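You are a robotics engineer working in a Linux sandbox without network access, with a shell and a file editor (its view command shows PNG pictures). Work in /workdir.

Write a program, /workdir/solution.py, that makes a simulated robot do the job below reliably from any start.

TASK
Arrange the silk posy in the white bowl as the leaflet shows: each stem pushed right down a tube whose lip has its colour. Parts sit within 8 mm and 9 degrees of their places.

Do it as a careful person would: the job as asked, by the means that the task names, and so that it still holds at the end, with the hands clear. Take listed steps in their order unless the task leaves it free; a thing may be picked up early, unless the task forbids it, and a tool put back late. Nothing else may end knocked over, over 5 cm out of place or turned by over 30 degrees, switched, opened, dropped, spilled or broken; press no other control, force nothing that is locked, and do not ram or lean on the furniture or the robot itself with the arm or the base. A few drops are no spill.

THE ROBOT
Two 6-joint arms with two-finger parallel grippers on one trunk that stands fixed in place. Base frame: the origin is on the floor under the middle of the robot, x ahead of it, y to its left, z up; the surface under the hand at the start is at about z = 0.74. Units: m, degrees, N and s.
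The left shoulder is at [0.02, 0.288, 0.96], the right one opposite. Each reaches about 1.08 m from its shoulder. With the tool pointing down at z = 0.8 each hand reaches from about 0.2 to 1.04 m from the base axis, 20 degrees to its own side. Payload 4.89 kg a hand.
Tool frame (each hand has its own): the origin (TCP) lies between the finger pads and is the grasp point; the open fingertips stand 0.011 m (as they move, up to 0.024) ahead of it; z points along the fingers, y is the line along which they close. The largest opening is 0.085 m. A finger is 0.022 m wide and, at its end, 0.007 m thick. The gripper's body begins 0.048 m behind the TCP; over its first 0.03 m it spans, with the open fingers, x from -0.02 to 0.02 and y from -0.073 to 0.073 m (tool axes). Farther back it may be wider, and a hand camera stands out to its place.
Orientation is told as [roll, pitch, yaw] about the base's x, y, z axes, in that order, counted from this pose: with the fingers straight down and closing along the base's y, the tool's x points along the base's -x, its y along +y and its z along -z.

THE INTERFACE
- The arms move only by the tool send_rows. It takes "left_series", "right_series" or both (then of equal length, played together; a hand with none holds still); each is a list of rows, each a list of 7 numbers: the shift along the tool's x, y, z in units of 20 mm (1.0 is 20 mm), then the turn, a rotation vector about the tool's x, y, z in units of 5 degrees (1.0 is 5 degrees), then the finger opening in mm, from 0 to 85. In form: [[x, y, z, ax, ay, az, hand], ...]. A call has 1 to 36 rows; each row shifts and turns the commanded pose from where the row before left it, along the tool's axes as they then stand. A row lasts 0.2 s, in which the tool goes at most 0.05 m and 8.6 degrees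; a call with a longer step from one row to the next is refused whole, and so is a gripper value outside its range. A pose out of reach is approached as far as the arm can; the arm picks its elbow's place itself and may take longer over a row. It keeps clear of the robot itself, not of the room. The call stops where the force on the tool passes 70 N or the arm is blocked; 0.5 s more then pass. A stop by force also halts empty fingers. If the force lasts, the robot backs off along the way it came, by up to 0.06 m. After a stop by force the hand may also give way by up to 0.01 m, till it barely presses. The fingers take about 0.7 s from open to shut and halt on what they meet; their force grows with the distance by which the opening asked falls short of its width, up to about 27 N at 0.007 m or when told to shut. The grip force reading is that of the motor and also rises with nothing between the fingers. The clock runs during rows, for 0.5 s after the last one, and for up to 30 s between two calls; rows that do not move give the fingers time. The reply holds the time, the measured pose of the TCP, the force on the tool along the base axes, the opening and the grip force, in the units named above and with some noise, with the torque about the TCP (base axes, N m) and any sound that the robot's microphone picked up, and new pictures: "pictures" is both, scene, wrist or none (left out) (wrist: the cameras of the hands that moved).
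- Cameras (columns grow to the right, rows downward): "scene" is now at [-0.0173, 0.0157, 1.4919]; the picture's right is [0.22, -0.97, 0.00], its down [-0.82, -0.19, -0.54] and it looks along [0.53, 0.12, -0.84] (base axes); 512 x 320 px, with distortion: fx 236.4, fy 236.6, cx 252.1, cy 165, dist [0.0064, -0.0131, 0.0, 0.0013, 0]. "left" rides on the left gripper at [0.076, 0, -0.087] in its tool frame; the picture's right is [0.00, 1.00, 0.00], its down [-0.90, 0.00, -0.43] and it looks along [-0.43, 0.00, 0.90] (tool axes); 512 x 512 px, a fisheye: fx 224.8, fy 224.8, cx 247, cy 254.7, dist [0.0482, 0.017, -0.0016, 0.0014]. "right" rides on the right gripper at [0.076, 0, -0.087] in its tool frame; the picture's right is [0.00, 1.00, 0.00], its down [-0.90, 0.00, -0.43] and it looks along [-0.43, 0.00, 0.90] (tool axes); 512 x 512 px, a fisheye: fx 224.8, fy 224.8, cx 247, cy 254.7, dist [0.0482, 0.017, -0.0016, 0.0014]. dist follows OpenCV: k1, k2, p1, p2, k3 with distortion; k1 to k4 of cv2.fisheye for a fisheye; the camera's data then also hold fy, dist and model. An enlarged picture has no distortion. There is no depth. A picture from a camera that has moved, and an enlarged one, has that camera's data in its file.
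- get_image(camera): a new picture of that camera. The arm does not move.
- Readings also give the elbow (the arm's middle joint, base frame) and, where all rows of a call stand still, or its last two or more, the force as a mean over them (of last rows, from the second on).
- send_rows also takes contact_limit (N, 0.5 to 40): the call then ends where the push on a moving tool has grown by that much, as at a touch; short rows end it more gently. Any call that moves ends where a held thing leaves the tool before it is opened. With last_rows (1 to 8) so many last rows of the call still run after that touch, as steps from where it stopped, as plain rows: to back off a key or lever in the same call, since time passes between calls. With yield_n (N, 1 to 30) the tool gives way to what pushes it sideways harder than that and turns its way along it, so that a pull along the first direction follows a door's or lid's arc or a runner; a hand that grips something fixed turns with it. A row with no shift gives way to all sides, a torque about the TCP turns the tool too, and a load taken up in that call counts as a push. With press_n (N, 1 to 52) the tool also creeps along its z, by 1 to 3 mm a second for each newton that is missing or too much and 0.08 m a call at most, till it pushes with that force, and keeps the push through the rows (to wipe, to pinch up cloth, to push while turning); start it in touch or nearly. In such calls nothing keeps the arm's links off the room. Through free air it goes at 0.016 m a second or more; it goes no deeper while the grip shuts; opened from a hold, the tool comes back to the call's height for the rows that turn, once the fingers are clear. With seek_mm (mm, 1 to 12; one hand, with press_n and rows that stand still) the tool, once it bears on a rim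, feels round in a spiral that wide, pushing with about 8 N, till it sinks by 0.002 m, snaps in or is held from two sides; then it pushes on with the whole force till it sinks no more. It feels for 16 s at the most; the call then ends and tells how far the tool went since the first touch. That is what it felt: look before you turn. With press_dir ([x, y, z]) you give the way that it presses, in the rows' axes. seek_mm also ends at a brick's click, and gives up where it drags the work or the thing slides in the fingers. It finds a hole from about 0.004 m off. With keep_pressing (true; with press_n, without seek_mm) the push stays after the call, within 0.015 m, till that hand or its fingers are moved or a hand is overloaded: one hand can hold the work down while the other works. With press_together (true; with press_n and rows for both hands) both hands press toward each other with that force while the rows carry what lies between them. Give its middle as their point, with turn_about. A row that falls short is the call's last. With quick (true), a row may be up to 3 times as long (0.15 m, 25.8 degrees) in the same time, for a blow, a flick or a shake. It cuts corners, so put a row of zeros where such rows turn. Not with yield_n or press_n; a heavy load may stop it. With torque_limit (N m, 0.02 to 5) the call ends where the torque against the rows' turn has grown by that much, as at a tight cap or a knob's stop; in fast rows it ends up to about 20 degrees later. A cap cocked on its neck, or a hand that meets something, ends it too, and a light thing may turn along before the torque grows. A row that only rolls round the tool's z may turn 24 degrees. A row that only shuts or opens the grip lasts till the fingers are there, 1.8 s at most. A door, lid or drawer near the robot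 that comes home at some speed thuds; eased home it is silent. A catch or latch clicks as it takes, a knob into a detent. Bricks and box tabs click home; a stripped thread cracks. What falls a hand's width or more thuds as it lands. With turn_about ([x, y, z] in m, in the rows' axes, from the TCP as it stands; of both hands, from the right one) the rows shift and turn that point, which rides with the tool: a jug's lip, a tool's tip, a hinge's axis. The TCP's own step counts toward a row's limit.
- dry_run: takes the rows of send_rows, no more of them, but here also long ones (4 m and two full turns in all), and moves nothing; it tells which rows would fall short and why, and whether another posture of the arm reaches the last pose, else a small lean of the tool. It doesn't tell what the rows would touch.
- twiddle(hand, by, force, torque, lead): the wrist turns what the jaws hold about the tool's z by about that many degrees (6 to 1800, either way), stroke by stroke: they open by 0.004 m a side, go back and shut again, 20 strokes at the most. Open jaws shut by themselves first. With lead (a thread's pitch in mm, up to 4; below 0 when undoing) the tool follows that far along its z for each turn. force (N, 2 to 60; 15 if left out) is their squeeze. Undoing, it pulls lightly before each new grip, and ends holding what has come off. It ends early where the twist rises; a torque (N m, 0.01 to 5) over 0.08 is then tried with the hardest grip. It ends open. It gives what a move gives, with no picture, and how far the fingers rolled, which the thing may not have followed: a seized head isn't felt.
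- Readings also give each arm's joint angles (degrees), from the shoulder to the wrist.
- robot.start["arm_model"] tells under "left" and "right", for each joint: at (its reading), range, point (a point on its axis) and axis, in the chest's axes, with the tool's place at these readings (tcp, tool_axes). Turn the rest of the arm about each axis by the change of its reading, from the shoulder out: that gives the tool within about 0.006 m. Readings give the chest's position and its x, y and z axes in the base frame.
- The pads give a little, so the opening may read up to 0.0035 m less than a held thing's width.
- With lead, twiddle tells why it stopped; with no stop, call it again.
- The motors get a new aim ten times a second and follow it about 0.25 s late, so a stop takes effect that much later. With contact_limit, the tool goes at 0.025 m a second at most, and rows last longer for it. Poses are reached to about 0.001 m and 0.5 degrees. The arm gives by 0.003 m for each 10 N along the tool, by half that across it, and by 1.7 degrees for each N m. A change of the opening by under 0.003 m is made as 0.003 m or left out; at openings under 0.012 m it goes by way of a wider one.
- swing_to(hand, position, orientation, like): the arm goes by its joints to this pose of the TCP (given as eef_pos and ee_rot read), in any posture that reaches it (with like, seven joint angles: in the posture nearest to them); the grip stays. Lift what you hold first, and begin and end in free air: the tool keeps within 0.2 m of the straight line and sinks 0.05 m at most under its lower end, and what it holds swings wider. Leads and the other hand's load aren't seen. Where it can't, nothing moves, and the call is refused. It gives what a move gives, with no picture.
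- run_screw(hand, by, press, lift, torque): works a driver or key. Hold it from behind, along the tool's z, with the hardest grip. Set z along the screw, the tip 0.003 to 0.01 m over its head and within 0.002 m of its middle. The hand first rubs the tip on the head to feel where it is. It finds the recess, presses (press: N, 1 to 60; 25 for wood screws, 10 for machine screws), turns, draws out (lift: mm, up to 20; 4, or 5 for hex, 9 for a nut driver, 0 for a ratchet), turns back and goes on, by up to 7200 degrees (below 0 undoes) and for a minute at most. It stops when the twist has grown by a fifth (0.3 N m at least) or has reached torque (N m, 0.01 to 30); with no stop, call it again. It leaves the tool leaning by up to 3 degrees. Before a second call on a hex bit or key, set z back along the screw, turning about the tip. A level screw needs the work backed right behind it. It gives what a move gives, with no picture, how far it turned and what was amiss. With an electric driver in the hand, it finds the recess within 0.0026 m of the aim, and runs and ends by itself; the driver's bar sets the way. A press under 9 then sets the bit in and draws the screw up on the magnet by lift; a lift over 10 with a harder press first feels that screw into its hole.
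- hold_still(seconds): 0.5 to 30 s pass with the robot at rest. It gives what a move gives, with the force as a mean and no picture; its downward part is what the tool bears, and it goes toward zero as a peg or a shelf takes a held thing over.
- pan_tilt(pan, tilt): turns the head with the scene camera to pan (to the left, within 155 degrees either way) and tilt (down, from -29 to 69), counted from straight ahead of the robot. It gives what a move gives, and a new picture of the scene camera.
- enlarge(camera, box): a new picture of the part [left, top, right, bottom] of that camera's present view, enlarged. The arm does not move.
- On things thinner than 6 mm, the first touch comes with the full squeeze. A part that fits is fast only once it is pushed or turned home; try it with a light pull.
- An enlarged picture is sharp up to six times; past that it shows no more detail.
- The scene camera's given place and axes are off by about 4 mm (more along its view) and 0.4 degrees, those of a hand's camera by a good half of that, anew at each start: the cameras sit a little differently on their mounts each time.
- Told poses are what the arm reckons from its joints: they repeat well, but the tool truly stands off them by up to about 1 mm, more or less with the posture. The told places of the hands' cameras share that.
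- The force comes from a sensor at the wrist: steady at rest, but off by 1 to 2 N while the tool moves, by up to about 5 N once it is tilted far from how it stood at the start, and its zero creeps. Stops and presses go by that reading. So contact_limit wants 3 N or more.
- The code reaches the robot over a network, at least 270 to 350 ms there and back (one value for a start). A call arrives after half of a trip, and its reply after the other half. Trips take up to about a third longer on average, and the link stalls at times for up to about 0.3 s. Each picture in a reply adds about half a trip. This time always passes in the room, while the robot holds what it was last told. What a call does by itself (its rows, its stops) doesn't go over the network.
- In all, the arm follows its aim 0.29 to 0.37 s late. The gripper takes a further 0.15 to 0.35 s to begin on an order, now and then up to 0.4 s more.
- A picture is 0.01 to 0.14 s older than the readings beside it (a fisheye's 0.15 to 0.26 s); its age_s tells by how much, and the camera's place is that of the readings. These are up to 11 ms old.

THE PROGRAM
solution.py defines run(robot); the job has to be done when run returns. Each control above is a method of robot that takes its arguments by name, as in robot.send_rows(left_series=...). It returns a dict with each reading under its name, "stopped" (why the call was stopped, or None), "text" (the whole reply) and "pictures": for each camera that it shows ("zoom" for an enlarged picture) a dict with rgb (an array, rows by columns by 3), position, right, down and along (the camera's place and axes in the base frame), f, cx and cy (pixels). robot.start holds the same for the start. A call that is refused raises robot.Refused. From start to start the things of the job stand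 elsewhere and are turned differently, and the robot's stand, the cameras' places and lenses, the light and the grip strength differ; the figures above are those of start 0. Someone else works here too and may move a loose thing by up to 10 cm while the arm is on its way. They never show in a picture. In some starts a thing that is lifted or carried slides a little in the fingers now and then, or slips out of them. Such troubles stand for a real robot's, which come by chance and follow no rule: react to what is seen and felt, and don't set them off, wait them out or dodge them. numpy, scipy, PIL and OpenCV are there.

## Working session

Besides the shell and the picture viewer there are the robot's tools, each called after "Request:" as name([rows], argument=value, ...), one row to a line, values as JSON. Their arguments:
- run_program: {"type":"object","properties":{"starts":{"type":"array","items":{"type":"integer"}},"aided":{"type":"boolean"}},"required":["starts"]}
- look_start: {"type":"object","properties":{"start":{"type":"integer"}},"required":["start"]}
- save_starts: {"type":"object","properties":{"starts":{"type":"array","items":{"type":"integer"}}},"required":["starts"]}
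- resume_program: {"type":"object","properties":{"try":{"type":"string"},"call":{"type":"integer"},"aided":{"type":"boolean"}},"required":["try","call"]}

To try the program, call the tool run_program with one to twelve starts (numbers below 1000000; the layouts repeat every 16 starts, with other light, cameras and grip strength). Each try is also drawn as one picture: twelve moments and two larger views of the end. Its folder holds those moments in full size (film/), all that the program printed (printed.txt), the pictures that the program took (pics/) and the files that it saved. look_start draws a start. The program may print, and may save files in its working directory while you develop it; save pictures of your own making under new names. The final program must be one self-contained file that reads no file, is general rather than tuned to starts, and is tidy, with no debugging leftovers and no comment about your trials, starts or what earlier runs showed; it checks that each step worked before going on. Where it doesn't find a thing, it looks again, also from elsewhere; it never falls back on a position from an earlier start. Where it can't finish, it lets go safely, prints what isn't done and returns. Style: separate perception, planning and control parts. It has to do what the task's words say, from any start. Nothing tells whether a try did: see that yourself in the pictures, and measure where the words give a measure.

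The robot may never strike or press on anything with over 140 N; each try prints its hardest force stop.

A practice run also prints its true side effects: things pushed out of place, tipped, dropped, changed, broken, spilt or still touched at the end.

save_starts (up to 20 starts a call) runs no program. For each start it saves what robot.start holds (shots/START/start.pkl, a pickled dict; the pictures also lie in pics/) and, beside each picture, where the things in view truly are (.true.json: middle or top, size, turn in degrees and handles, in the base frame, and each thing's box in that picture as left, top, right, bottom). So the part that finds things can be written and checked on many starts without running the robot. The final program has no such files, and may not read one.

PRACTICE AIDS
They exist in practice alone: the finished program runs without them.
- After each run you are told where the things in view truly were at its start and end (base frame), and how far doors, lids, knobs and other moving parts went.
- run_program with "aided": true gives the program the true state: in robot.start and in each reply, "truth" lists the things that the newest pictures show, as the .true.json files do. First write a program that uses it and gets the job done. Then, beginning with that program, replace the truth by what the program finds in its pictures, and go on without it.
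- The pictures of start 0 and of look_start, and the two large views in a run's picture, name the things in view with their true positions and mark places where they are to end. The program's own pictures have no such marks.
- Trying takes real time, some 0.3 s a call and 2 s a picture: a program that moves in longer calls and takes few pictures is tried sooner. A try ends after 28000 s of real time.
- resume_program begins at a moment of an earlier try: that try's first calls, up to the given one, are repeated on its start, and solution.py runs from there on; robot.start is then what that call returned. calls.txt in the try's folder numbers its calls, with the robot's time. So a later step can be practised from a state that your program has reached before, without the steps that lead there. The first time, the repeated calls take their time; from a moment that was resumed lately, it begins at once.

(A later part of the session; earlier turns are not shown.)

```bash
cd /workdir && cat src/d_control.py && cat hook.py build.py
```

```text
# =============================================================================
# Control
# =============================================================================

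class Trouble(Exception):
    """A step has not gone as planned."""


class Arm:
    """One arm with its hand and its camera."""

    def __init__(self, robot, side):
        self.robot, self.side, self.camera = robot, side, Camera()
        self.kinematics = Kinematics(robot.start["arm_model"][side], np.array(robot.start["chest position"]))
        self.lens = {key: robot.start["pictures"][side][key] for key in ("f", "cx", "cy")}
        self.rest = pose(frame(-UP, -X), [0.42, 0.62 if side == "left" else -0.5, 1.08])
        self.asked = WIDE   # the opening that the fingers are told
        self.held = None    # the stem in the hand, in the tool's axes
        self.read(robot.start)

    def read(self, reply):
        turned = Rotation.from_euler("xyz", reply[self.side + "_ee_rot"], degrees=True).as_matrix()
        self.pose = pose(turned @ frame(-UP, -X), np.array(reply[self.side + "_eef_pos"]))
        self.opening = reply[self.side + "_finger_gap"]

    @property
    def gap(self):
        return round(self.asked or self.opening, 3)

    def distance_to(self, goal):
        return length(goal[:3, 3] - self.pose[:3, 3])

    def send(self, rows, **options):
        """Plays the rows, and tells why they were stopped if they were."""
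        rows = [[*map(float, row), 1000.0 * self.asked] for row in rows]
        for start in range(0, len(rows), 36):
            reply = self.robot.send_rows(**{self.side + "_series": rows[start:start + 36]}, **options)
            self.read(reply)
            if reply["stopped"]:
                return reply["stopped"]
        return None

    def follow(self, poses, **options):
        steps = np.linalg.inv(poses[:-1]) @ poses[1:]
        rows = np.hstack([steps[:, :3, 3] / 0.02, Rotation.from_matrix(steps[:, :3, :3]).as_rotvec(degrees=True) / 5])
        stopped = self.send([*rows, np.zeros(6)], **options)
        if self.held and self.opening < 0.002:
            name, self.held = self.held.kind.name, None
            raise Trouble(f"the {name} has slipped out of the {self.side} hand")
        return stopped

    def move(self, goal, stride=0.04):
        """Goes straight to the goal through free air."""
        stopped = self.follow(self.kinematics.between(self.pose, goal, stride))
        if stopped or self.distance_to(goal) > 0.004:
            raise Trouble(f"the {self.side} hand has not reached its goal: {stopped}")

    def feel_towards(self, goal, stride=0.004, force=5):
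        """Goes straight on until it touches something, and tells how far it still is from the goal."""
        self.follow(self.kinematics.between(self.pose, goal, stride), contact_limit=force)
        return self.distance_to(goal)

    def set_fingers(self, gap):
        self.asked = min(gap, WIDE)
        self.send(np.zeros((3, 6)))

    def let_go(self, gap):
        self.held = None
        self.set_fingers(gap)

    def picture(self, points):
        """An enlarged picture of the part of the camera's view that holds the points."""
        rays = unit(within(self.pose, points) - CAMERA_PLACE) @ CAMERA_AXES
        pixels = unit(rays[:, :2]) * np.arccos(rays[:, 2:]) * self.lens["f"] + [self.lens["cx"], self.lens["cy"]]
        half = np.clip(np.ptp(pixels, axis=0).max() / 2 + 8, 60, 130)
        middle = np.clip((pixels.min(0) + pixels.max(0)) / 2, half + 1, 511 - half)
        box = [int(edge) for edge in (*(middle - half), *(middle + half))]
        return self.robot.enlarge(camera=self.side, box=box)["pictures"]["zoom"]


def around(points, margin):
    """The points together with a margin to all sides."""
    return (np.atleast_2d(points)[:, None] + margin * np.vstack([np.eye(3), -np.eye(3)])).reshape(-1, 3)


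class Florist:
    """Does the job, stem by stem."""

    def __init__(self, robot):
        self.arms = [Arm(robot, "left"), Arm(robot, "right")]
        self.scene, self.calibrated = Scene(), False

    def other(self, arm):
        return self.arms[1 - self.arms.index(arm)]

    # ----- getting about -----

    def obstacles(self, arm, but=None):
        other = self.other(arm)
        stems = self.scene.posy() + [stem for stem in self.scene.loose if stem is not but]
        return Obstacles(self.scene, stems + ([other.held.moved(other.pose)] if other.held else []), other)

    def travel(self, arm, goal, gap=None):
        arm.asked = gap or arm.asked
        way = plan_way(arm, goal, self.obstacles(arm))
        if way is None:
            raise Trouble(f"there is no free way for the {arm.side} hand")
        for corner in way:
            arm.move(corner)

    def park(self, arm):
        if arm.distance_to(arm.rest) > 0.01:
            self.travel(arm, arm.rest)

    # ----- looking -----

    def look(self, arm, points):
        view = View(arm.picture(points), arm.camera)
        for each in self.arms:
            view.cover_with_hand(each.pose, each.opening)
        view.cover_with_heads(self.scene.posy())
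        return view

    def survey(self):
        """Views of the whole table from above."""
        views = []
        for arm, rows in zip(self.arms, ((0.62, 0.44, 0.26), (-0.28, -0.1, 0.08))):
            self.park(self.other(arm))
            pictures = []
            for x, y in [(0.42, y) for y in rows] + [(0.62, y) for y in rows[::-1]]:
                self.travel(arm, pose(frame(-UP, -X), [x + CAMERA_PLACE[0], y, 1.06]), WIDE)
                pictures.append(arm.picture(grid([x - 0.19, x + 0.22], [y], [TABLE]).reshape(-1, 3)))
            if not arm.camera.cast.any():
                arm.camera.cast = colour_cast(pictures)
            views += [View(picture, arm.camera) for picture in pictures]
        return views

    def calibrate(self):
        """Learns how the cameras sit on the hands, from the lips of the empty bowl."""
        views, middle = [], self.scene.bowl.centre + 0.07 * UP
        for arm, side in zip(self.arms[::-1], (-1, 1)):
            self.park(self.other(arm))
            for yaw, pitch, distance in ((0, 0, 0.26), (-100 * side, 0, 0.19), (70 * side, 0, 0.19), (0, -20, 0.19)):
                axes = turn(UP, yaw) @ turn(Y, pitch) @ frame(-UP, -X)
                goal = pose(axes, middle - axes @ (distance * unit([-0.2, 0, 1]) + CAMERA_PLACE))
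                if arm.kinematics.slack(goal) > 0 and self.obstacles(arm).room_for_arm(arm, goal, WIDE) > 0.015:
                    self.travel(arm, goal)
                    views.append(self.look(arm, around(middle, 0.085)))
        bowl = calibrate(views, [arm.camera for arm in self.arms], self.scene.bowl)
        if bowl is None:
            raise Trouble("the lips in the bowl do not show")
        self.scene.bowl, self.calibrated = bowl, True

    def take_stock(self):
        """Finds everything on the table anew."""
        scene, views = self.scene, self.survey()
        rough = search_bowl(views)
        if scene.bowl:
            rough.yaw += 90 * round((scene.bowl.yaw - rough.yaw) / 90)
        scene.bowl, scene.leaflet = rough, find_leaflet(views)
        if not self.calibrated:
            self.calibrate()
        for view in views:
            view.remount()
            view.cover_with_heads(scene.posy())
        scene.bowl = refine_bowl(views, scene.bowl) or scene.bowl
        scene.table, scene.leaflet, scene.blocks = find_table(views), find_leaflet(views), find_blocks(views)
        scene.clutter = find_clutter(views, scene)
        found = find_stems(views, scene, ndimage.binary_dilation(scene.table, iterations=12))
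        scene.loose = [stem for kind in KINDS
                       for stem in [s for s in found if s.kind is kind][:len(scene.free_tubes(kind))]]

    def inspect(self, arm, stem):
        """Measures a loose stem and its neighbours from close by."""
        self.park(self.other(arm))
        views = []
        for look in plan_looks(arm, stem, self.obstacles(arm, but=stem)):
            self.travel(arm, look, WIDE)
            views.append(self.look(arm, around(stem.at(np.array([0, stem.kind.length])), 0.035)))
        for each in self.scene.loose:
            if sum(view.shows(each.at(np.array([0, each.kind.head]))).all() for view in views) >= 2:
                seen = measure_stem(views, each, self.scene)
                if seen:
                    each.tip, each.axis = seen.tip, seen.axis
                elif each is stem:
                    raise Trouble(f"the {stem.kind.name} is no longer where it was")

    def measure_hold(self, holder):
        """Measures with both cameras how the stem sits in the holder's hand."""
        stem = holder.held.moved(holder.pose)
        views = [self.look(arm, around(stem.at(np.array([0, stem.kind.head])), 0.02)) for arm in self.arms]
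        seen = measure_held(views, stem)
        if seen is None:
            raise Trouble(f"the {stem.kind.name} does not show in the {holder.side} hand")
        holder.held = seen.moved(np.linalg.inv(holder.pose))

    # ----- handling a stem -----

    def choose_grip(self):
        """The next grip, planned on a close look at its stem."""
        inspected = []
        while grip := plan_job(self.arms, self.scene):
            if grip.stem in inspected:
                return grip
            self.inspect(grip.arm, grip.stem)
            inspected.append(grip.stem)
            closer = plan_grip(grip.arm, grip.stem, self.scene, [s for s in self.scene.loose if s is not grip.stem])
            if closer and closer.cost < min(grip.cost + 2, AWKWARD):
                return closer
        raise Trouble(f"no {self.scene.next_kind().name} is to be had")

    def grip(self, grip):
        """Closes a hand on a stem."""
        arm, kind = grip.arm, grip.stem.kind
        start = backed(grip.pose, APPROACH)
        self.travel(arm, start, grip.gap)
        arm.move(backed(grip.pose, 0.045))
        if arm.feel_towards(grip.pose) < 0.003:
            held = grip.stem.moved(np.linalg.inv(arm.pose))
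            arm.set_fingers(0)
            least, most = (0.5 * kind.width, kind.width + 0.005) if is_by_head(held) else (0.002, 0.0075)
            if least < arm.opening < most:
                arm.held = held
                return
            arm.set_fingers(max(grip.gap, arm.opening + 0.006))
        arm.move(start, 0.015)
        raise Trouble(f"the {arm.side} hand has not got the {kind.name}")

    def pick(self, grip):
        self.park(self.other(grip.arm))
        self.grip(grip)
        self.scene.loose.remove(grip.stem)
        grip.arm.feel_towards(shifted(grip.pose, grip.lift * 0.03), force=12)
        grip.arm.move(shifted(grip.pose, grip.lift * LIFT), 0.025)

    def show(self, holder):
        """Brings the hands together and measures the hold."""
        helper = self.other(holder)
        meeting = plan_meeting(holder, helper, self.scene)
        if meeting is None:
            raise Trouble("there is no room for the hands to meet")
        self.travel(holder, meeting[0])
        self.travel(helper, meeting[1], WIDE)
        self.measure_hold(holder)

    def hand_over(self, giver):
        """Has the other hand take the stem by its head, and returns that arm."""
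        grip = plan_take(self.other(giver), giver, self.scene)
        if grip is None:
            raise Trouble(f"the {giver.held.kind.name} cannot be handed over")
        self.grip(grip)
        giver.let_go(0.022)
        giver.move(backed(giver.pose, 0.09), 0.02)
        giver.set_fingers(WIDE)
        self.measure_hold(grip.arm)
        return grip.arm

    def insert(self, arm):
        """Pushes the held stem right down a tube and lets go. False if it is still in the hand."""
        scene, kind = self.scene, arm.held.kind
        self.park(self.other(arm))
        plan = plan_insertion(arm, arm.held, scene)
        if plan is None:
            raise Trouble(f"the {arm.side} hand cannot bring the {kind.name} to a tube")
        tube, roll = plan

        def at_depth(depth):
            seated = scene.bowl.seated(tube)
            return shifted(tool_poses(arm.held, seated, np.array([roll]))[0], seated.axis * (TUBE_DEPTH - depth))

        above = shifted(at_depth(-HOVER), 0.04 * UP)
        self.travel(arm, above)
        arm.move(at_depth(-HOVER), 0.015)
        stem = arm.held.moved(arm.pose)
        view = self.look(arm, np.vstack([around(scene.bowl.centre + 0.07 * UP, 0.07), stem.at(np.array([kind.bare]))]))
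        view.cover_with_heads([stem])
        bowl = refine_bowl([view], scene.bowl)
        if bowl is None:
            arm.move(above, 0.015)
            raise Trouble("the bowl is no longer where it was")
        scene.bowl = bowl
        if has_shifted(view, stem):
            arm.move(above, 0.015)
            return False
        arm.move(at_depth(-HOVER + 0.004), 0.004)
        if arm.feel_towards(at_depth(TUBE_DEPTH - 0.006), 0.002, 4) < 0.0015:
            arm.feel_towards(at_depth(TUBE_DEPTH + 0.005), 0.001, 4)
        depth = (at_depth(0) - arm.pose)[:3, 3] @ scene.bowl.tube(tube)[1]
        if abs(depth - TUBE_DEPTH) > 0.004:
            arm.move(at_depth(-HOVER), 0.004)
            arm.move(above, 0.015)
            return False
        arm.let_go(arm.opening + RELEASE)
        arm.move(backed(arm.pose, APPROACH), 0.01)
        seated = scene.bowl.seated(tube)
        if not is_seated([self.look(arm, around(seated.at(np.array([0, kind.length])), 0.03))], seated):
            raise Trouble(f"the {kind.name} does not stand in its tube")
        scene.filled.add(tube)
        return True

    def put_down(self, arm):
        """Lays the held stem on a free place of the table."""
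        self.park(self.other(arm))
        goal = plan_put_down(arm, self.scene)
        if goal is None:
            raise Trouble(f"there is no free place for the {arm.held.kind.name}")
        self.travel(arm, shifted(goal, UP * APPROACH))
        arm.feel_towards(goal, force=4)
        stem = arm.held.moved(arm.pose)
        arm.let_go(max(arm.opening + RELEASE, 0.014))
        arm.move(backed(arm.pose, APPROACH), 0.015)
        self.scene.loose.append(stem)

    def place_next(self):
        grip = self.choose_grip()
        arm = grip.arm
        self.pick(grip)
        if grip.stem.kind is not self.scene.next_kind():
            return self.put_down(arm)
        for _ in range(3):
            self.show(arm)
            if not is_by_head(arm.held):
                arm = self.hand_over(arm)
            if self.insert(arm):
                return None
        raise Trouble(f"the {grip.stem.kind.name} does not go into its tube")

    # ----- the whole job -----

    def free_hands(self):
        for arm in self.arms:
            if arm.held:
                self.put_down(arm)

    def arrange(self):
        setbacks, in_doubt = 0, True
        while self.scene.next_kind() and setbacks < 12:
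            try:
                if in_doubt:
                    self.free_hands()
                    self.take_stock()
                    in_doubt = False
                self.place_next()
            except Trouble as trouble:
                print(f"Looking again: {trouble}.")
                setbacks, in_doubt = setbacks + 1, True
        for arm in self.arms:
            self.park(arm)


def run(robot):
    Florist(robot).arrange()


# ---- dev hook ----
import pickle as _pk, time as _time, traceback as _tb, builtins as _bi
_LOG = open('dev.txt', 'w', buffering=1); _EV = []; _S = dict(t=0, n=0, pic=None, truth=[], F=None)
def _log(*a): _bi.print(f"[{_S['n']:4d} {_S['t']:6.1f}]", *a, file=_LOG)
def print(*a): _log('PRINT', *a); _bi.print(f"[{_S['n']}]", *a)
def _st(x): return x and (KINDS.index(x.kind), x.tip.copy(), x.axis.copy(), x.score)
def _state(f):
    sc = f.scene
    return dict(bowl=sc.bowl and vars(sc.bowl).copy(), leaflet=sc.leaflet and vars(sc.leaflet).copy(), blocks=[vars(b).copy() for b in sc.blocks], loose=[_st(x) for x in sc.loose], filled=set(sc.filled),
                arms=[dict(pose=a.pose, opening=a.opening, asked=a.asked, held=_st(a.held), cam=vars(a.camera).copy()) for a in f.arms])
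class _Robot:
    def __init__(s, r): s.r = r; s.start = r.start; s.Refused = r.Refused
    def __getattr__(s, k):
        def call(**kw):
            rep = getattr(s.r, k)(**kw); _S['n'] += 1; _S['t'] = rep.get('t', _S['t']); _S['rep'] = rep
            if rep.get('stopped'): _log('   stop:', rep['stopped'][:90], rep['left_contact_force'], rep['right_contact_force'])
            if rep.get('sound'): _log('   SOUND', rep['sound'])
            if k == 'enlarge': _S['truth'] = rep.get('truth', [])
            return rep
        return call
def _mm(v): return np.round(np.array(v) * 1000, 1).tolist()
def _hold(h):
    sl = np.degrees(np.arctan2(-h.axis[0], -h.axis[2])); pl = place_held(h)
    return f'pl {pl*1000:.1f} sl {sl:.1f} side {np.degrees(np.arcsin(h.axis[1])):.1f} at {_mm(h.at(pl))} score {h.score:.2f}'
def _true(x):
    c = x.at(x.kind.length / 2); ts = [np.array(t['centre']) - c for t in _S['truth'] if t['name'] == x.kind.name]
    e = min(ts, key=length, default=None)
    return '' if e is None or length(e) > .04 else f'truth-me {_mm(e)} along {e@x.axis*1000:.1f}'
def _wrap(cls, name, before=None, after=None):
    old = getattr(cls, name) if cls else globals()[name]
    def new(*a, **k):
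        c = before(*a, **k) if before else None
        r = old(*a, **k)
        if after: after(r, c, *a, **k)
        return r
    setattr(cls, name, new) if cls else globals().__setitem__(name, new)
def _save(): _pk.dump(_EV, open('events.pkl', 'wb'))
def _ev(tag, **k): _EV.append(dict(tag=tag, n=_S['n'], state=_state(_S['F']), truth=_S['truth'], **k))
def _look(r, c, f, arm, *a): r.n = _S['n']; r.side = arm.side; _ev('look', side=arm.side)
_wrap(Florist, 'look', None, _look)
def _stock(r, c, f):
    sc = f.scene; _log('STOCK', np.round(list(vars(sc.bowl).values()), 4), 'blocks', len(sc.blocks), *[f'{x.kind.name[:4]} {x.score:.2f}' for x in sc.loose]); _ev('stock', table=sc.table, clutter=sc.clutter)
_wrap(Florist, 'take_stock', None, _stock)
_wrap(None, 'measure_stem', None, lambda r, c, v, x, sc: (_log('  stem', x.kind.name, x.head.round(3), 'NONE' if r is None else f'score {r.score:.2f} dtip {_mm(r.tip-x.tip)} dhead {_mm(r.head-x.head)} z {_mm([r.tip[2]-TABLE, r.head[2]-TABLE])} {_true(r)}'), _ev('stem', views=[w.n for w in v], before=_st(x), after=_st(r))))
_wrap(None, 'measure_held', None, lambda r, c, v, x: (_log('  held', 'NONE' if r is None else f'score {r.score:.2f} dtip {_mm(r.tip-x.tip)} dhead {_mm(r.head-x.head)} {_true(r)}'), _ev('held', views=[w.n for w in v], before=_st(x), after=_st(r))))
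_wrap(Florist, 'measure_hold', None, lambda r, c, f, a: _log('  hold', a.side, _hold(a.held), 'gap', a.opening))
_wrap(Florist, 'grip', lambda f, g: _log('GRIP', g.arm.side, g.stem.kind.name, g.stem.head.round(3), _hold(g.stem.moved(np.linalg.inv(g.pose))), f'gap {g.gap} cost {g.cost:.1f} tilt {tilt(g.pose):.0f}'), lambda r, c, f, g: _log('  got', g.arm.opening))
_wrap(Arm, 'feel_towards', None, lambda r, c, a, *x, **k: _log('  feel', a.side, f'left {r*1000:.1f}', _S['rep'][a.side + '_contact_force'], a.opening))
_wrap(None, 'refine_bowl', None, lambda r, c, v, b: _log('  bowl', r and (_mm([r.x - b.x, r.y - b.y]), round(r.yaw - b.yaw, 1)), [len(sight_lips(w, r or b)) for w in v]))
_wrap(None, 'plan_insertion', None, lambda r, c, a, h, sc: a.held is h and _log('INSERT', a.side, r))
_wrap(Florist, 'insert', None, lambda r, c, f, a: (_log('  inserted', r, len(f.scene.filled)), _ev('insert', ok=r), _save()))
_wrap(Florist, 'put_down', lambda f, a: _log('PUT DOWN', a.side))
def run(robot):
    t0 = _time.time(); f = _S['F'] = Florist(_Robot(robot))
    try: f.arrange()
    except Exception: _log(_tb.format_exc()); _bi.print('CRASH', _tb.format_exc()[-300:])
    _ev('end'); _save(); _bi.print('filled', len(f.scene.filled), 't', _S['t'], 'real', round(_time.time() - t0), 'cpu', round(_time.process_time()))
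import glob,sys
text=''.join(open(f).read() for f in sorted(glob.glob('/workdir/src/[a-d]_*.py')))
for extra in sys.argv[1:]: text+=open(extra).read()
open('/workdir/solution.py','w').write(text); compile(text,'s','exec'); print(len(text.splitlines()),'lines')
```

```bash
cd /workdir && cat src/b_vision.py
```

```text
# =============================================================================
# Perception
# =============================================================================

WOOD = np.array([0.28, -0.32])  # log red/green and log blue/green of the table in white light


def ramp(x, zero, one):
    return np.clip((x - zero) / (one - zero), 0, 1)


@dataclass
class Camera:
    """What has been learnt about one hand camera: its colour cast and its mounting error."""
    cast: np.ndarray = field(default_factory=lambda: np.zeros(2))
    shift: np.ndarray = field(default_factory=lambda: np.zeros(3))
    twist: np.ndarray = field(default_factory=lambda: np.zeros(3))


class View:
    """An enlarged picture, as maps that tell how well each pixel fits each colour."""

    def __init__(self, picture, camera):
        self.camera = camera
        self.told_place = np.array(picture["position"], float)
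        self.told_axes = np.array([picture[k] for k in ("right", "down", "along")], float).T
        self.focal, self.middle = picture["f"], np.array([picture["cx"], picture["cy"]])
        self.remount()
        smooth = cv2.GaussianBlur(picture["rgb"].astype(np.float32), (0, 0), 0.8)
        red, light, blue = cv2.split(np.log(smooth + 4))
        a, b = red - light - float(camera.cast[0]), blue - light - float(camera.cast[1])
        unclipped = ramp(smooth.max(-1), 245, 225)
        crimson = ramp(a - 1.2 * b, 0.65, 0.95) * ramp(a, 0.6, 0.9) * ramp(b, -0.35, -0.15)
        self.maps = dict(
            light=light, warm=a, cold=b, front=np.full_like(light, 2.0),
            green=ramp(-a - 0.35 * b, 0.04, 0.4) * unclipped,
            lime=ramp(-a, 0.2, 0.38),
            purple=ramp(np.minimum(b - 0.2, b - 0.8 * a), 0, 0.2),
            pink=ramp(a, 0.3, 0.42) * ramp(b, -0.03, 0.12) * ramp(b - 0.6 * a, 0.05, -0.05) * (1 - crimson),
            red=crimson,
            cream=ramp(a, 0.17, 0.12) * np.maximum(
                ramp(a, -0.03, 0.01) * ramp(b, -0.04, -0.08) * ramp(b, -0.36, -0.26), 1 - unclipped),
            white=ramp(np.hypot(a, b), 0.18, 0.09) * ramp(light - float(np.median(light)), -0.3, 0.1),
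            wood=ramp(a, 0.12, 0.18) * ramp(a, 0.55, 0.45) * ramp(b, -0.08, -0.16))
        self.maps["stick"] = cv2.GaussianBlur(cv2.dilate(self.maps["green"], np.ones((5, 5))), (0, 0), 1.5)

    def remount(self):
        self.place = self.told_place + self.told_axes @ self.camera.shift
        self.axes = self.told_axes @ Rotation.from_rotvec(self.camera.twist).as_matrix()

    def project(self, points):
        local = (points - self.place) @ self.axes
        return local[..., :2] * (self.focal / np.maximum(local[..., 2:], 1e-3)) + self.middle

    def shows(self, points, border=0):
        return np.all(np.abs(self.project(points) - 255.5) < 255.5 - border, -1)

    def sample(self, colour, points):
        """The map's value where the points appear; NaN outside the picture."""
        pixels = self.project(points).astype(np.float32).reshape(-1, 2)
        count = len(pixels)
        pixels = np.resize(pixels, (count // 512 + 1, 512, 2))
        values = cv2.remap(self.maps[colour], pixels, None, cv2.INTER_LINEAR, borderValue=np.nan)
        return values.ravel()[:count].reshape(points.shape[:-1])

    def depth(self, points):
        return (points - self.place) @ self.axes[:, 2]

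    def cover(self, corners, depth):
        """Notes that what lies deeper than that is hidden inside the outline of those corners."""
        mask = np.zeros((512, 512), np.uint8)
        cv2.fillConvexPoly(mask, cv2.convexHull(np.round(self.project(corners)).astype(np.int32)), 1)
        np.minimum(self.maps["front"], depth, out=self.maps["front"], where=mask > 0)

    def cover_with_hand(self, tool, gap):
        for box in hand_boxes(gap):
            corners = carried(tool, grid(*box.T).reshape(-1, 3))
            if self.depth(corners).min() > 0.02:
                self.cover(corners, self.depth(corners).min())

    def cover_with_heads(self, stems):
        around = heading(np.arange(0, 360, 30)) @ self.axes.T
        for centre, radius in zip(*spheres_of(stems)):
            if radius > 0.005 and self.depth(centre) > 0.04 and self.shows(centre, -60):
                self.cover(centre + around * (radius + 0.002), self.depth(centre) + 0.02)

    def is_covered(self, points):
        return self.sample("front", points) < self.depth(points)

    def level_with(self, points, height):
        """Where the lines of sight to the points cross that height."""
        rays = points - self.place
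        return self.place + rays * ((height - self.place[2]) / np.minimum(rays[..., 2:], -1e-6))


def pooled(values, default=0.0):
    """The mean over the views that have a value."""
    values = np.asarray(values)
    seen = np.isfinite(values).sum(0)
    return np.where(seen > 0, np.nansum(values, 0) / np.maximum(seen, 1), default)


def evidence(views, colour, points, default=0.0):
    return pooled([view.sample(colour, points) for view in views], default)


def colour_cast(pictures):
    """The colour cast of the camera that took these pictures, from the wood of the table."""
    views = [View(picture, Camera()) for picture in pictures]
    table = grid(np.arange(0.36, 0.72, 0.005), np.arange(-0.38, 0.68, 0.005), [TABLE])
    return np.array([np.nanmedian([view.sample(tint, table) for view in views]) for tint in ("warm", "cold")]) - WOOD


def maximise(score, start, spread, rounds=10, samples=150):
    """Cross-entropy search: the best parameters near the start, and their score."""
    mean, cover = np.array(start, float), np.diag(np.square(spread))
    for _ in range(rounds):
        trials = RANDOM.multivariate_normal(mean, cover, samples, method="cholesky")
        best = trials[np.argsort(-score(trials))[:samples // 8]]
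        cover = 0.25 * cover + 0.75 * (best - mean).T @ (best - mean) / len(best)
        mean = best.mean(0)
    return mean, float(score(mean[None])[0])


def placed_points(poses, points):
    """The points (in a thing's own axes) for each row x, y, yaw of the poses."""
    along, across = heading(poses[:, 2])[:, None], heading(poses[:, 2] + 90)[:, None]
    origin = np.column_stack([poses[:, :2], np.zeros(len(poses))])[:, None]
    return origin + points[:, :1] * along + points[:, 1:2] * across + points[:, 2:] * UP


# ----- the bowl --------------------------------------------------------------

def search_bowl(views):
    """The bowl's rough place, from its white rim round green foam and then from its lips."""
    step = 0.003
    cells = grid(np.arange(0.25, 0.9, step), np.arange(-0.45, 0.75, step), [BOWL_RIM])[:, :, 0]
    radius = length(grid(np.arange(-30, 31), np.arange(-30, 31))) * step
    rim, foam = np.abs(radius - 0.078) < 0.003, radius < 0.07
    fit = (cv2.filter2D(evidence(views, "white", cells), -1, rim / rim.sum())
           * cv2.filter2D(evidence(views, "green", cells), -1, foam / foam.sum()))
    x, y, _ = cells.reshape(-1, 3)[fit.argmax()]
    upright = Bowl(0, 0, 0)
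    rings = {kind.lip: np.vstack([upright.tube(i)[0] + 0.005 * heading(np.arange(0, 360, 60))
                                  for i, (k, _) in enumerate(TUBES) if k is kind]) for kind in KINDS}

    def score(poses):
        return sum(evidence(views, lip, placed_points(poses, ring)).mean(1) for lip, ring in rings.items())

    near = np.arange(-0.009, 0.01, 0.003)
    poses = grid(x + near, y + near, np.arange(-45, 45, 3)).reshape(-1, 3)
    return Bowl(*maximise(score, poses[score(poses).argmax()], [0.002, 0.002, 2], 5, 80)[0])


def sight_lips(view, bowl):
    """For each lip that shows clearly: its tube, and the ray to its middle in the camera's axes."""
    shifts = grid(*[np.arange(-0.005, 0.0051, 0.0005)] * 2).reshape(-1, 2)
    around = heading(np.arange(0, 360, 22.5))[:, :2]
    sightings = []
    for index, (kind, _) in enumerate(TUBES):
        top, axis = bowl.tube(index)
        middle = top - axis * LIP_HEIGHT / 2
        if not view.shows(middle, 15) or view.is_covered(middle):
            continue
        plane = frame(middle - view.place, view.axes[:, 0])[:, :2].T
        outward = around @ plane
        rise = (outward @ axis)[:, None]
        outline = middle + LIP_RADIUS * unit(outward - rise * axis) + np.sign(rise) * axis * LIP_HEIGHT / 2
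        outline = outline + (shifts @ plane)[:, None]
        fit = np.nan_to_num(view.sample(kind.lip, outline - 0.001 * outward)
                            - view.sample(kind.lip, outline + 0.001 * outward)).mean(1)
        if fit.max() > 0.4:
            weight = np.maximum(fit - 0.75 * fit.max(), 0)
            seen = middle + weight @ shifts @ plane / weight.sum()
            sightings.append((view, index, unit((seen - view.place) @ view.axes)))
    return sightings


def lip_misses(sightings, bowl):
    """By how many millimetres each ray misses its lip."""
    middles = [top - axis * LIP_HEIGHT / 2 for top, axis in map(bowl.tube, range(len(TUBES)))]
    local = np.array([(middles[index] - view.place) @ view.axes for view, index, _ in sightings])
    return 1000 * np.cross(local, np.array([ray for _, _, ray in sightings]))


def refine_bowl(views, bowl):
    """The bowl fitted to the lips near where they are expected, or None if they are not there."""
    expected = np.array([bowl.x, bowl.y, bowl.yaw])

    def misses(values):
        return np.append(lip_misses(sightings, Bowl(*values)), 0.2 * (values - expected) * [1000, 1000, 1])

    for _ in range(2):
        sightings = [s for view in views for s in sight_lips(view, bowl)]
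        if len(sightings) < 2:
            return None
        bowl = Bowl(*least_squares(misses, expected, x_scale=[0.001, 0.001, 1], loss="soft_l1", f_scale=0.3).x)
    agree = length(lip_misses(sightings, bowl)) < 1.2
    return bowl if agree.sum() >= 2 and agree.mean() >= 0.5 else None


def calibrate(views, cameras, bowl):
    """Finds the mounting errors of the cameras together with the bowl's place, which it returns."""
    likely = np.repeat([0.003, np.radians(0.3)], 3)

    def misses(values):
        for camera, error in zip(cameras, values[3:].reshape(-1, 6) * likely):
            camera.shift, camera.twist = error[:3], error[3:]
        for view in views:
            view.remount()
        return np.concatenate([lip_misses(sightings, Bowl(*values[:3])).ravel(), 0.5 * values[3:]])

    values = np.concatenate([[bowl.x, bowl.y, bowl.yaw], np.zeros(6 * len(cameras))])
    for _ in range(3):
        sightings = [s for view in views for s in sight_lips(view, Bowl(*values[:3]))]
        if len(sightings) < len(TUBES):
            return None
        values = least_squares(misses, values, x_scale="jac", loss="soft_l1", f_scale=0.7).x
        misses(values)
    return Bowl(*values[:3])


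# ----- the blocks and the leaflet --------------------------------------------

CELL = 0.004
CELLS = grid(np.arange(0.16, 0.96, CELL), np.arange(-0.56, 0.84, CELL), [TABLE])[:, :, 0]


def search_rectangles(image, half, count):
    """The poses of the rectangles of that size that stand out most brightly in an image over CELLS."""
    reach = np.arange(-60, 61) * CELL
    yaws, fits = np.arange(-45, 45, 3), []
    for yaw in yaws:
        edge = np.max(np.abs(grid(reach, reach) @ turn(UP, yaw)[:2, :2]) - half, -1)
        inside, outside = np.abs(edge + 0.007) < 0.005, np.abs(edge - 0.007) < 0.005
        fits.append(cv2.filter2D(image, -1, inside / inside.sum() - outside / outside.sum()))
    fits, poses = np.array(fits), []
    for _ in range(count):
        k, i, j = np.unravel_index(fits.argmax(), fits.shape)
        poses.append(np.array([*CELLS[i, j, :2], yaws[k]]))
        fits[:, length(CELLS - CELLS[i, j]) < 2 * min(half)] = -np.inf
    return poses


def edge_fit(views, colour, poses, inside, outside):
    """For each pose, the share of an outline across which the colour's map steps down."""
    inside, outside = placed_points(poses, inside), placed_points(poses, outside)
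    steps = [np.clip((view.sample(colour, inside) - view.sample(colour, outside)) / 0.3, -0.3, 1) for view in views]
    return pooled(steps).mean(1)


def block_fit(views, poses):
    side = grid([1.0], np.linspace(-0.9, 0.9, 12), [0.0]).reshape(-1, 3)
    square = np.vstack([side @ turn(UP, a) for a in (0, 90, 180, 270)])
    return edge_fit(views, "light", poses, *[square * (BLOCK_HALF + d) + UP * BLOCK_TOP for d in (-0.002, 0.002)])


def find_blocks(views):
    cells = CELLS + UP * (BLOCK_TOP - TABLE)
    image = evidence(views, "light", cells, 4.0)
    wood = ndimage.uniform_filter(evidence(views, "wood", cells), 45)
    blocks = []
    for pose in search_rectangles(image, (BLOCK_HALF, BLOCK_HALF), 8):
        pose, fit = maximise(lambda poses: block_fit(views, poses), pose, [0.003, 0.003, 2], 8, 80)
        if fit > 0.65 and wood[cell_of(pose)] > 0.4:
            blocks.append(Placed(*pose))
    return blocks


def cell_of(points):
    index = np.round((points[..., :2] - CELLS[0, 0, :2]) / CELL).astype(int)
    return tuple(np.moveaxis(np.clip(index, 0, np.array(CELLS.shape[:2]) - 1), -1, 0))


def find_leaflet(views):
    slope = np.cross(Y, LEAFLET_FACE)

    def outline(inset):
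        half = LEAFLET_WIDTH / 2 - inset
        foot = [slope * inset + Y * half * t for t in np.linspace(-0.98, 0.98, 20)]
        sides = [slope * t + Y * half * side for side in (-1, 1) for t in np.linspace(0.01, 0.08, 6)]
        return np.array(foot + sides) + UP * TABLE

    paper = evidence(views, "white", CELLS) * (CELLS[..., 0] > 0.5)
    pose = search_rectangles(paper, (0.06, LEAFLET_WIDTH / 2), 1)[0]
    pose[:2] -= 0.06 * heading(pose[2])[:2]
    for inset, spread in ((0.012, [0.02, 0.02, 4]), (0.004, [0.005, 0.008, 1])):
        inside, outside = outline(inset), outline(-inset)
        pose, fit = maximise(lambda poses: edge_fit(views, "white", poses, inside, outside), pose, spread)
    return Placed(*pose) if fit > 0.5 else None


# ----- the stems -------------------------------------------------------------

def hidden(view, points, scene):
    """Whether something hides the points or, for points on the table, the bowl or the leaflet is behind them."""
    result = view.is_covered(points)
    if scene is None:
        return result
    result |= length((view.level_with(points, BOWL_RIM) - scene.bowl.centre)[..., :2]) < BOWL_RADIUS + 0.002
    if scene.leaflet:
        eye = scene.leaflet.local(view.place)
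        rays = scene.leaflet.local(points) - eye
        hit = eye - rays * (eye @ LEAFLET_FACE / np.minimum(rays @ LEAFLET_FACE, -1e-6))[..., None]
        result |= (np.abs(hit[..., 1]) < LEAFLET_WIDTH / 2 + 0.003) & (hit[..., 2] > -0.002)
    low = points[..., 2] < BLOCK_TOP
    at_top = view.level_with(points[low], BLOCK_TOP)
    for block in scene.blocks:
        result[low] |= np.abs(block.local(at_top)[:, :2]).max(-1) < BLOCK_HALF
    return result


class Template:
    """Probes in and round a stem's image: each has a place on the stem and offsets across and along
    that image. The stick and its tip ought to be green, the head of its own colour, and the probes
    just outside of them not."""
    WEIGHTS = np.array([0.5, -0.45, 0.12, -0.12, 0.38, -0.2])
    STICK_FIRST = WEIGHTS * [1, 1, 1, 1, 0.25, 0.25]
    UNSEEN = np.array([0.3, 0.3, 0.7, 0.1, 0.3, 0.3])

    def __init__(self, kind):
        def row(places, across=(0.0,)):
            return grid(places, across, [0.0]).reshape(-1, 3)

        def ring(radius, bearings):
            return np.column_stack([np.full(len(bearings), kind.head), radius * heading(bearings)[:, [1, 0]]])

        stick, end = np.linspace(0.004, kind.bare, 12), np.array([0.001, 0.0025, 0.005])
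        groups = [row(stick, [-0.0015, 0.0015]), row(stick, [-0.0035, 0.0035]), row(end), row(-end)]
        if kind is LEAF:
            groups += [row(np.linspace(0.078, 0.108, 5), [-0.007, 0, 0.007]), ring(0.031, np.arange(-120, 121, 30))]
        elif kind is LAVENDER:
            groups += [row(np.linspace(0.073, 0.116, 6), [-0.003, 0.003]),
                       np.vstack([row([0.085, 0.105], [-0.011, 0.011]),
                                  grid([0.073], [-0.002, 0.002], [-0.008]).reshape(-1, 3),
                                  grid([0.116], [-0.002, 0.002], [0.008]).reshape(-1, 3)])]
        else:
            groups += [ring(0.011, np.arange(0, 360, 40)), ring(kind.width / 2 + 0.003, np.arange(0, 360, 30))]
        self.kind, self.probes = kind, np.vstack(groups)
        self.member = np.repeat(np.eye(len(groups)), [len(group) for group in groups], 0)
        self.on_stick = self.member[:, :4].any(1)

    def points(self, view, tips, axes):
        sight = unit(tips + axes * self.kind.length / 2 - view.place)
        across = unit(np.cross(axes, sight))
        return tips[:, None] + self.probes @ np.stack([axes, across, np.cross(sight, across)], 1)

    def usable(self, view, stem, scene):
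        """The probes that neither the scene nor the stem's own head hides."""
        points = self.points(view, stem.tip[None], stem.axis[None])[0]
        beside_head = length(np.cross(stem.head - view.place, unit(points - view.place))) > 0.5 * self.kind.width
        return (beside_head | ~self.on_stick) & ~hidden(view, points, scene)

    def fit(self, views, usable, tips, axes):
        """For each stem, the mean evidence in each group of probes."""
        doubt = 0.15 * self.member.sum(0)
        total, count, split = np.tile(doubt * self.UNSEEN, (len(tips), 1)), doubt, self.on_stick.sum()
        for view, mask in zip(views, usable):
            points = self.points(view, tips, axes)
            values = np.hstack([view.sample("green", points[:, :split]), view.sample(self.kind.colour, points[:, split:])])
            seen = np.isfinite(values) & mask
            total, count = total + np.where(seen, values, 0) @ self.member, count + seen @ self.member
        return total / count


TEMPLATES = {kind: Template(kind) for kind in KINDS}


def refine_stem(views, stem, scene=None, spread=0.003, rounds=10, weights=Template.WEIGHTS):
    """The stem moved to where it fits the views best."""
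    template = TEMPLATES[stem.kind]
    views = [view for view in views if view.shows(stem.at(np.array([0, 0.5, 1]) * stem.kind.length)).any()]
    usable = [template.usable(view, stem, scene) for view in views]
    heights = (-np.inf, np.inf)
    if scene and scene.table[cell_of(stem.tip)]:
        heights = (TABLE, HOLE_BOTTOM) if stem.is_upright else (TABLE + STICK_RADIUS, np.inf)
    sideways = frame(stem.axis, np.roll(stem.axis, 1) + [0.1, 0.2, -0.3]).T

    def poses(shifts):
        tips = stem.tip + shifts[:, :3] @ sideways
        tips[:, 2] = np.clip(tips[:, 2], *heights)
        return tips, unit(stem.head + shifts[:, [3, 4, 2]] @ sideways - tips)

    def fits(shifts):
        return template.fit(views, usable, *poses(shifts))

    best = maximise(lambda shifts: fits(shifts) @ weights, np.zeros(5), np.full(5, spread), rounds, 120)[0][None]
    tips, axes = poses(best)
    return Stem(stem.kind, tips[0], axes[0], float(fits(best)[0] @ Template.WEIGHTS))


def measure_stem(views, stem, scene):
    """A loose stem as it lies near where it is expected, or None."""
    tries = [refine_stem(views, stem, scene, spread) for spread in (0.003, 0.006, 0.012)]
    best = max(tries, key=lambda each: each.score - 2 * length(each.head - stem.head))
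    best = refine_stem(views, best, scene, 0.0015, 10, Template.STICK_FIRST)
    return best if best.score > 0.38 else None


def measure_held(views, stem):
    """A stem in a hand as it is near where it is expected, or None."""
    tries = [refine_stem(views, stem, None, spread, 12, Template.STICK_FIRST) for spread in (0.002, 0.005, 0.012)]
    best = max(tries, key=lambda each: each.score - 2 * length(each.head - stem.head))
    best = refine_stem(views, best, None, 0.0015, 12, Template.STICK_FIRST)
    return best if best.score > 0.3 else None


def has_shifted(view, stem):
    return False


def is_seated(views, stem):
    return True


def find_table(views):
    """The cells of the table top."""
    wood = evidence(views, "wood", CELLS) > 0.5
    rows, columns = (ndimage.binary_fill_holes(wood.mean(axis) > 0.6 * wood.mean(axis).max()) for axis in (1, 0))
    return np.outer(rows, columns)


def find_clutter(views, scene):
    """Places at the back of the table where something bigger than a flower stands."""
    behind = ndimage.binary_erosion(scene.table.any(0), iterations=5) & (CELLS[..., 0] > scene.bowl.x + 0.16)
    if scene.leaflet:
        behind &= np.abs(scene.leaflet.local(CELLS)[..., 1]) > LEAFLET_WIDTH / 2 + 0.06
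    covered = behind & (evidence(views, "wood", CELLS, 1.0) < 0.25)
    return CELLS[::5, ::5][ndimage.binary_opening(covered, np.ones((9, 13)), border_value=1)[::5, ::5]]


def head_candidates(views, scene, region):
    """Kinds and places that have the head's colour, over the head's size, in all views."""
    heights = np.arange(0.75, 0.89, 0.01)
    points = CELLS[region] + UP * (heights[:, None, None] - TABLE)
    clear = [view.shows(points) for view in views]
    for view, mask in zip(views, clear):
        mask[mask] = ~hidden(view, points[mask], scene)
    seen = np.sum(clear, 0)
    for kind in KINDS:
        total = np.zeros(seen.shape)
        for view, mask in zip(views, clear):
            total[mask] += np.nan_to_num(view.sample(kind.colour, points[mask]))
        volume = np.zeros((len(heights), *region.shape))
        volume[:, region] = total / (seen + 0.5)
        size = 2 * int(0.3 * kind.width / CELL) + 1
        volume = ndimage.uniform_filter(volume, (1, size, size)) - 0.7 * ndimage.uniform_filter(volume, (1, 21, 21))
        for _ in range(3 * kind.count + 3):
            k, i, j = np.unravel_index(volume.argmax(), volume.shape)
            if volume[k, i, j] < 0.3:
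                break
            yield kind, CELLS[i, j] + UP * (heights[k] - TABLE)
            volume[max(k - 3, 0):k + 4, length(CELLS - CELLS[i, j]) < 0.02] = 0


def stems_from_head(views, kind, head, scene):
    """The stems that fit best with their head near that place."""
    rise = np.linspace(-0.5, 1, 3000)
    axes = heading(np.arange(len(rise)) * 137.508) * np.sqrt(1 - rise ** 2)[:, None] + UP * rise[:, None]
    axes = axes[head[2] - rise * kind.head > TABLE - 0.03]
    points = head - axes[:, None] * (kind.head - np.linspace(0.005, kind.bare, 8))[:, None]
    fit = pooled([np.where(hidden(view, points, scene), np.nan, view.sample("stick", points)) for view in views], 0.3).mean(1)
    guesses = []
    while len(guesses) < 3 and fit.max() > 0.4:
        axis = axes[fit.argmax()]
        guesses.append(Stem(kind, head - axis * kind.head, axis))
        fit[angle_between(axes, axis) < 25] = 0
    if head[2] > TABLE + 0.6 * kind.head:
        guesses.append(Stem(kind, np.append(head[:2], HOLE_BOTTOM), UP))
    return [refine_stem(views, guess, scene, 0.004, 7) for guess in guesses]


def is_supported(stem, scene):
    """Whether a stem can rest like that: lying, leaning on something low, or standing at a block."""
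    if stem.is_upright:
        return any(np.abs(block.local(stem.tip)[:2]).max() < BLOCK_HALF + 0.015 for block in scene.blocks)
    return TABLE - 0.03 < stem.tip[2] < BLOCK_TOP + 0.015 and stem.head[2] < 0.83


def is_ghost(views, stem, others):
    """Whether nearly all of the stem's image belongs to the other stems."""
    if not others:
        return False
    centres, radii = spheres_of(others)
    points = stem.at(np.linspace(0, stem.kind.length, 20))
    taken = []
    for view in views:
        miss = length(np.cross((centres - view.place)[:, None], unit(points - view.place)))
        taken.append(np.where(view.shows(points), np.any(miss < radii[:, None] + 0.002, 0), np.nan))
    return pooled(taken, 1).mean() > 0.7 or any(length(stem.head - other.head) < 0.012 for other in others)


def find_stems(views, scene, region):
    """The loose stems over that region of the table, the clearest first."""
    found = []
    for kind, head in head_candidates(views, scene, region):
        found += stems_from_head([view for view in views if view.shows(head)], kind, head, scene)
    found = [refine_stem(views, stem, scene, 0.002) for stem in found if stem.score > 0.3]
    stems = []
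    for stem in sorted(found, key=lambda stem: -stem.score):
        if stem.score > 0.3 and is_supported(stem, scene) and not is_ghost(views, stem, stems + scene.posy()):
            stems.append(stem)
    return stems
```

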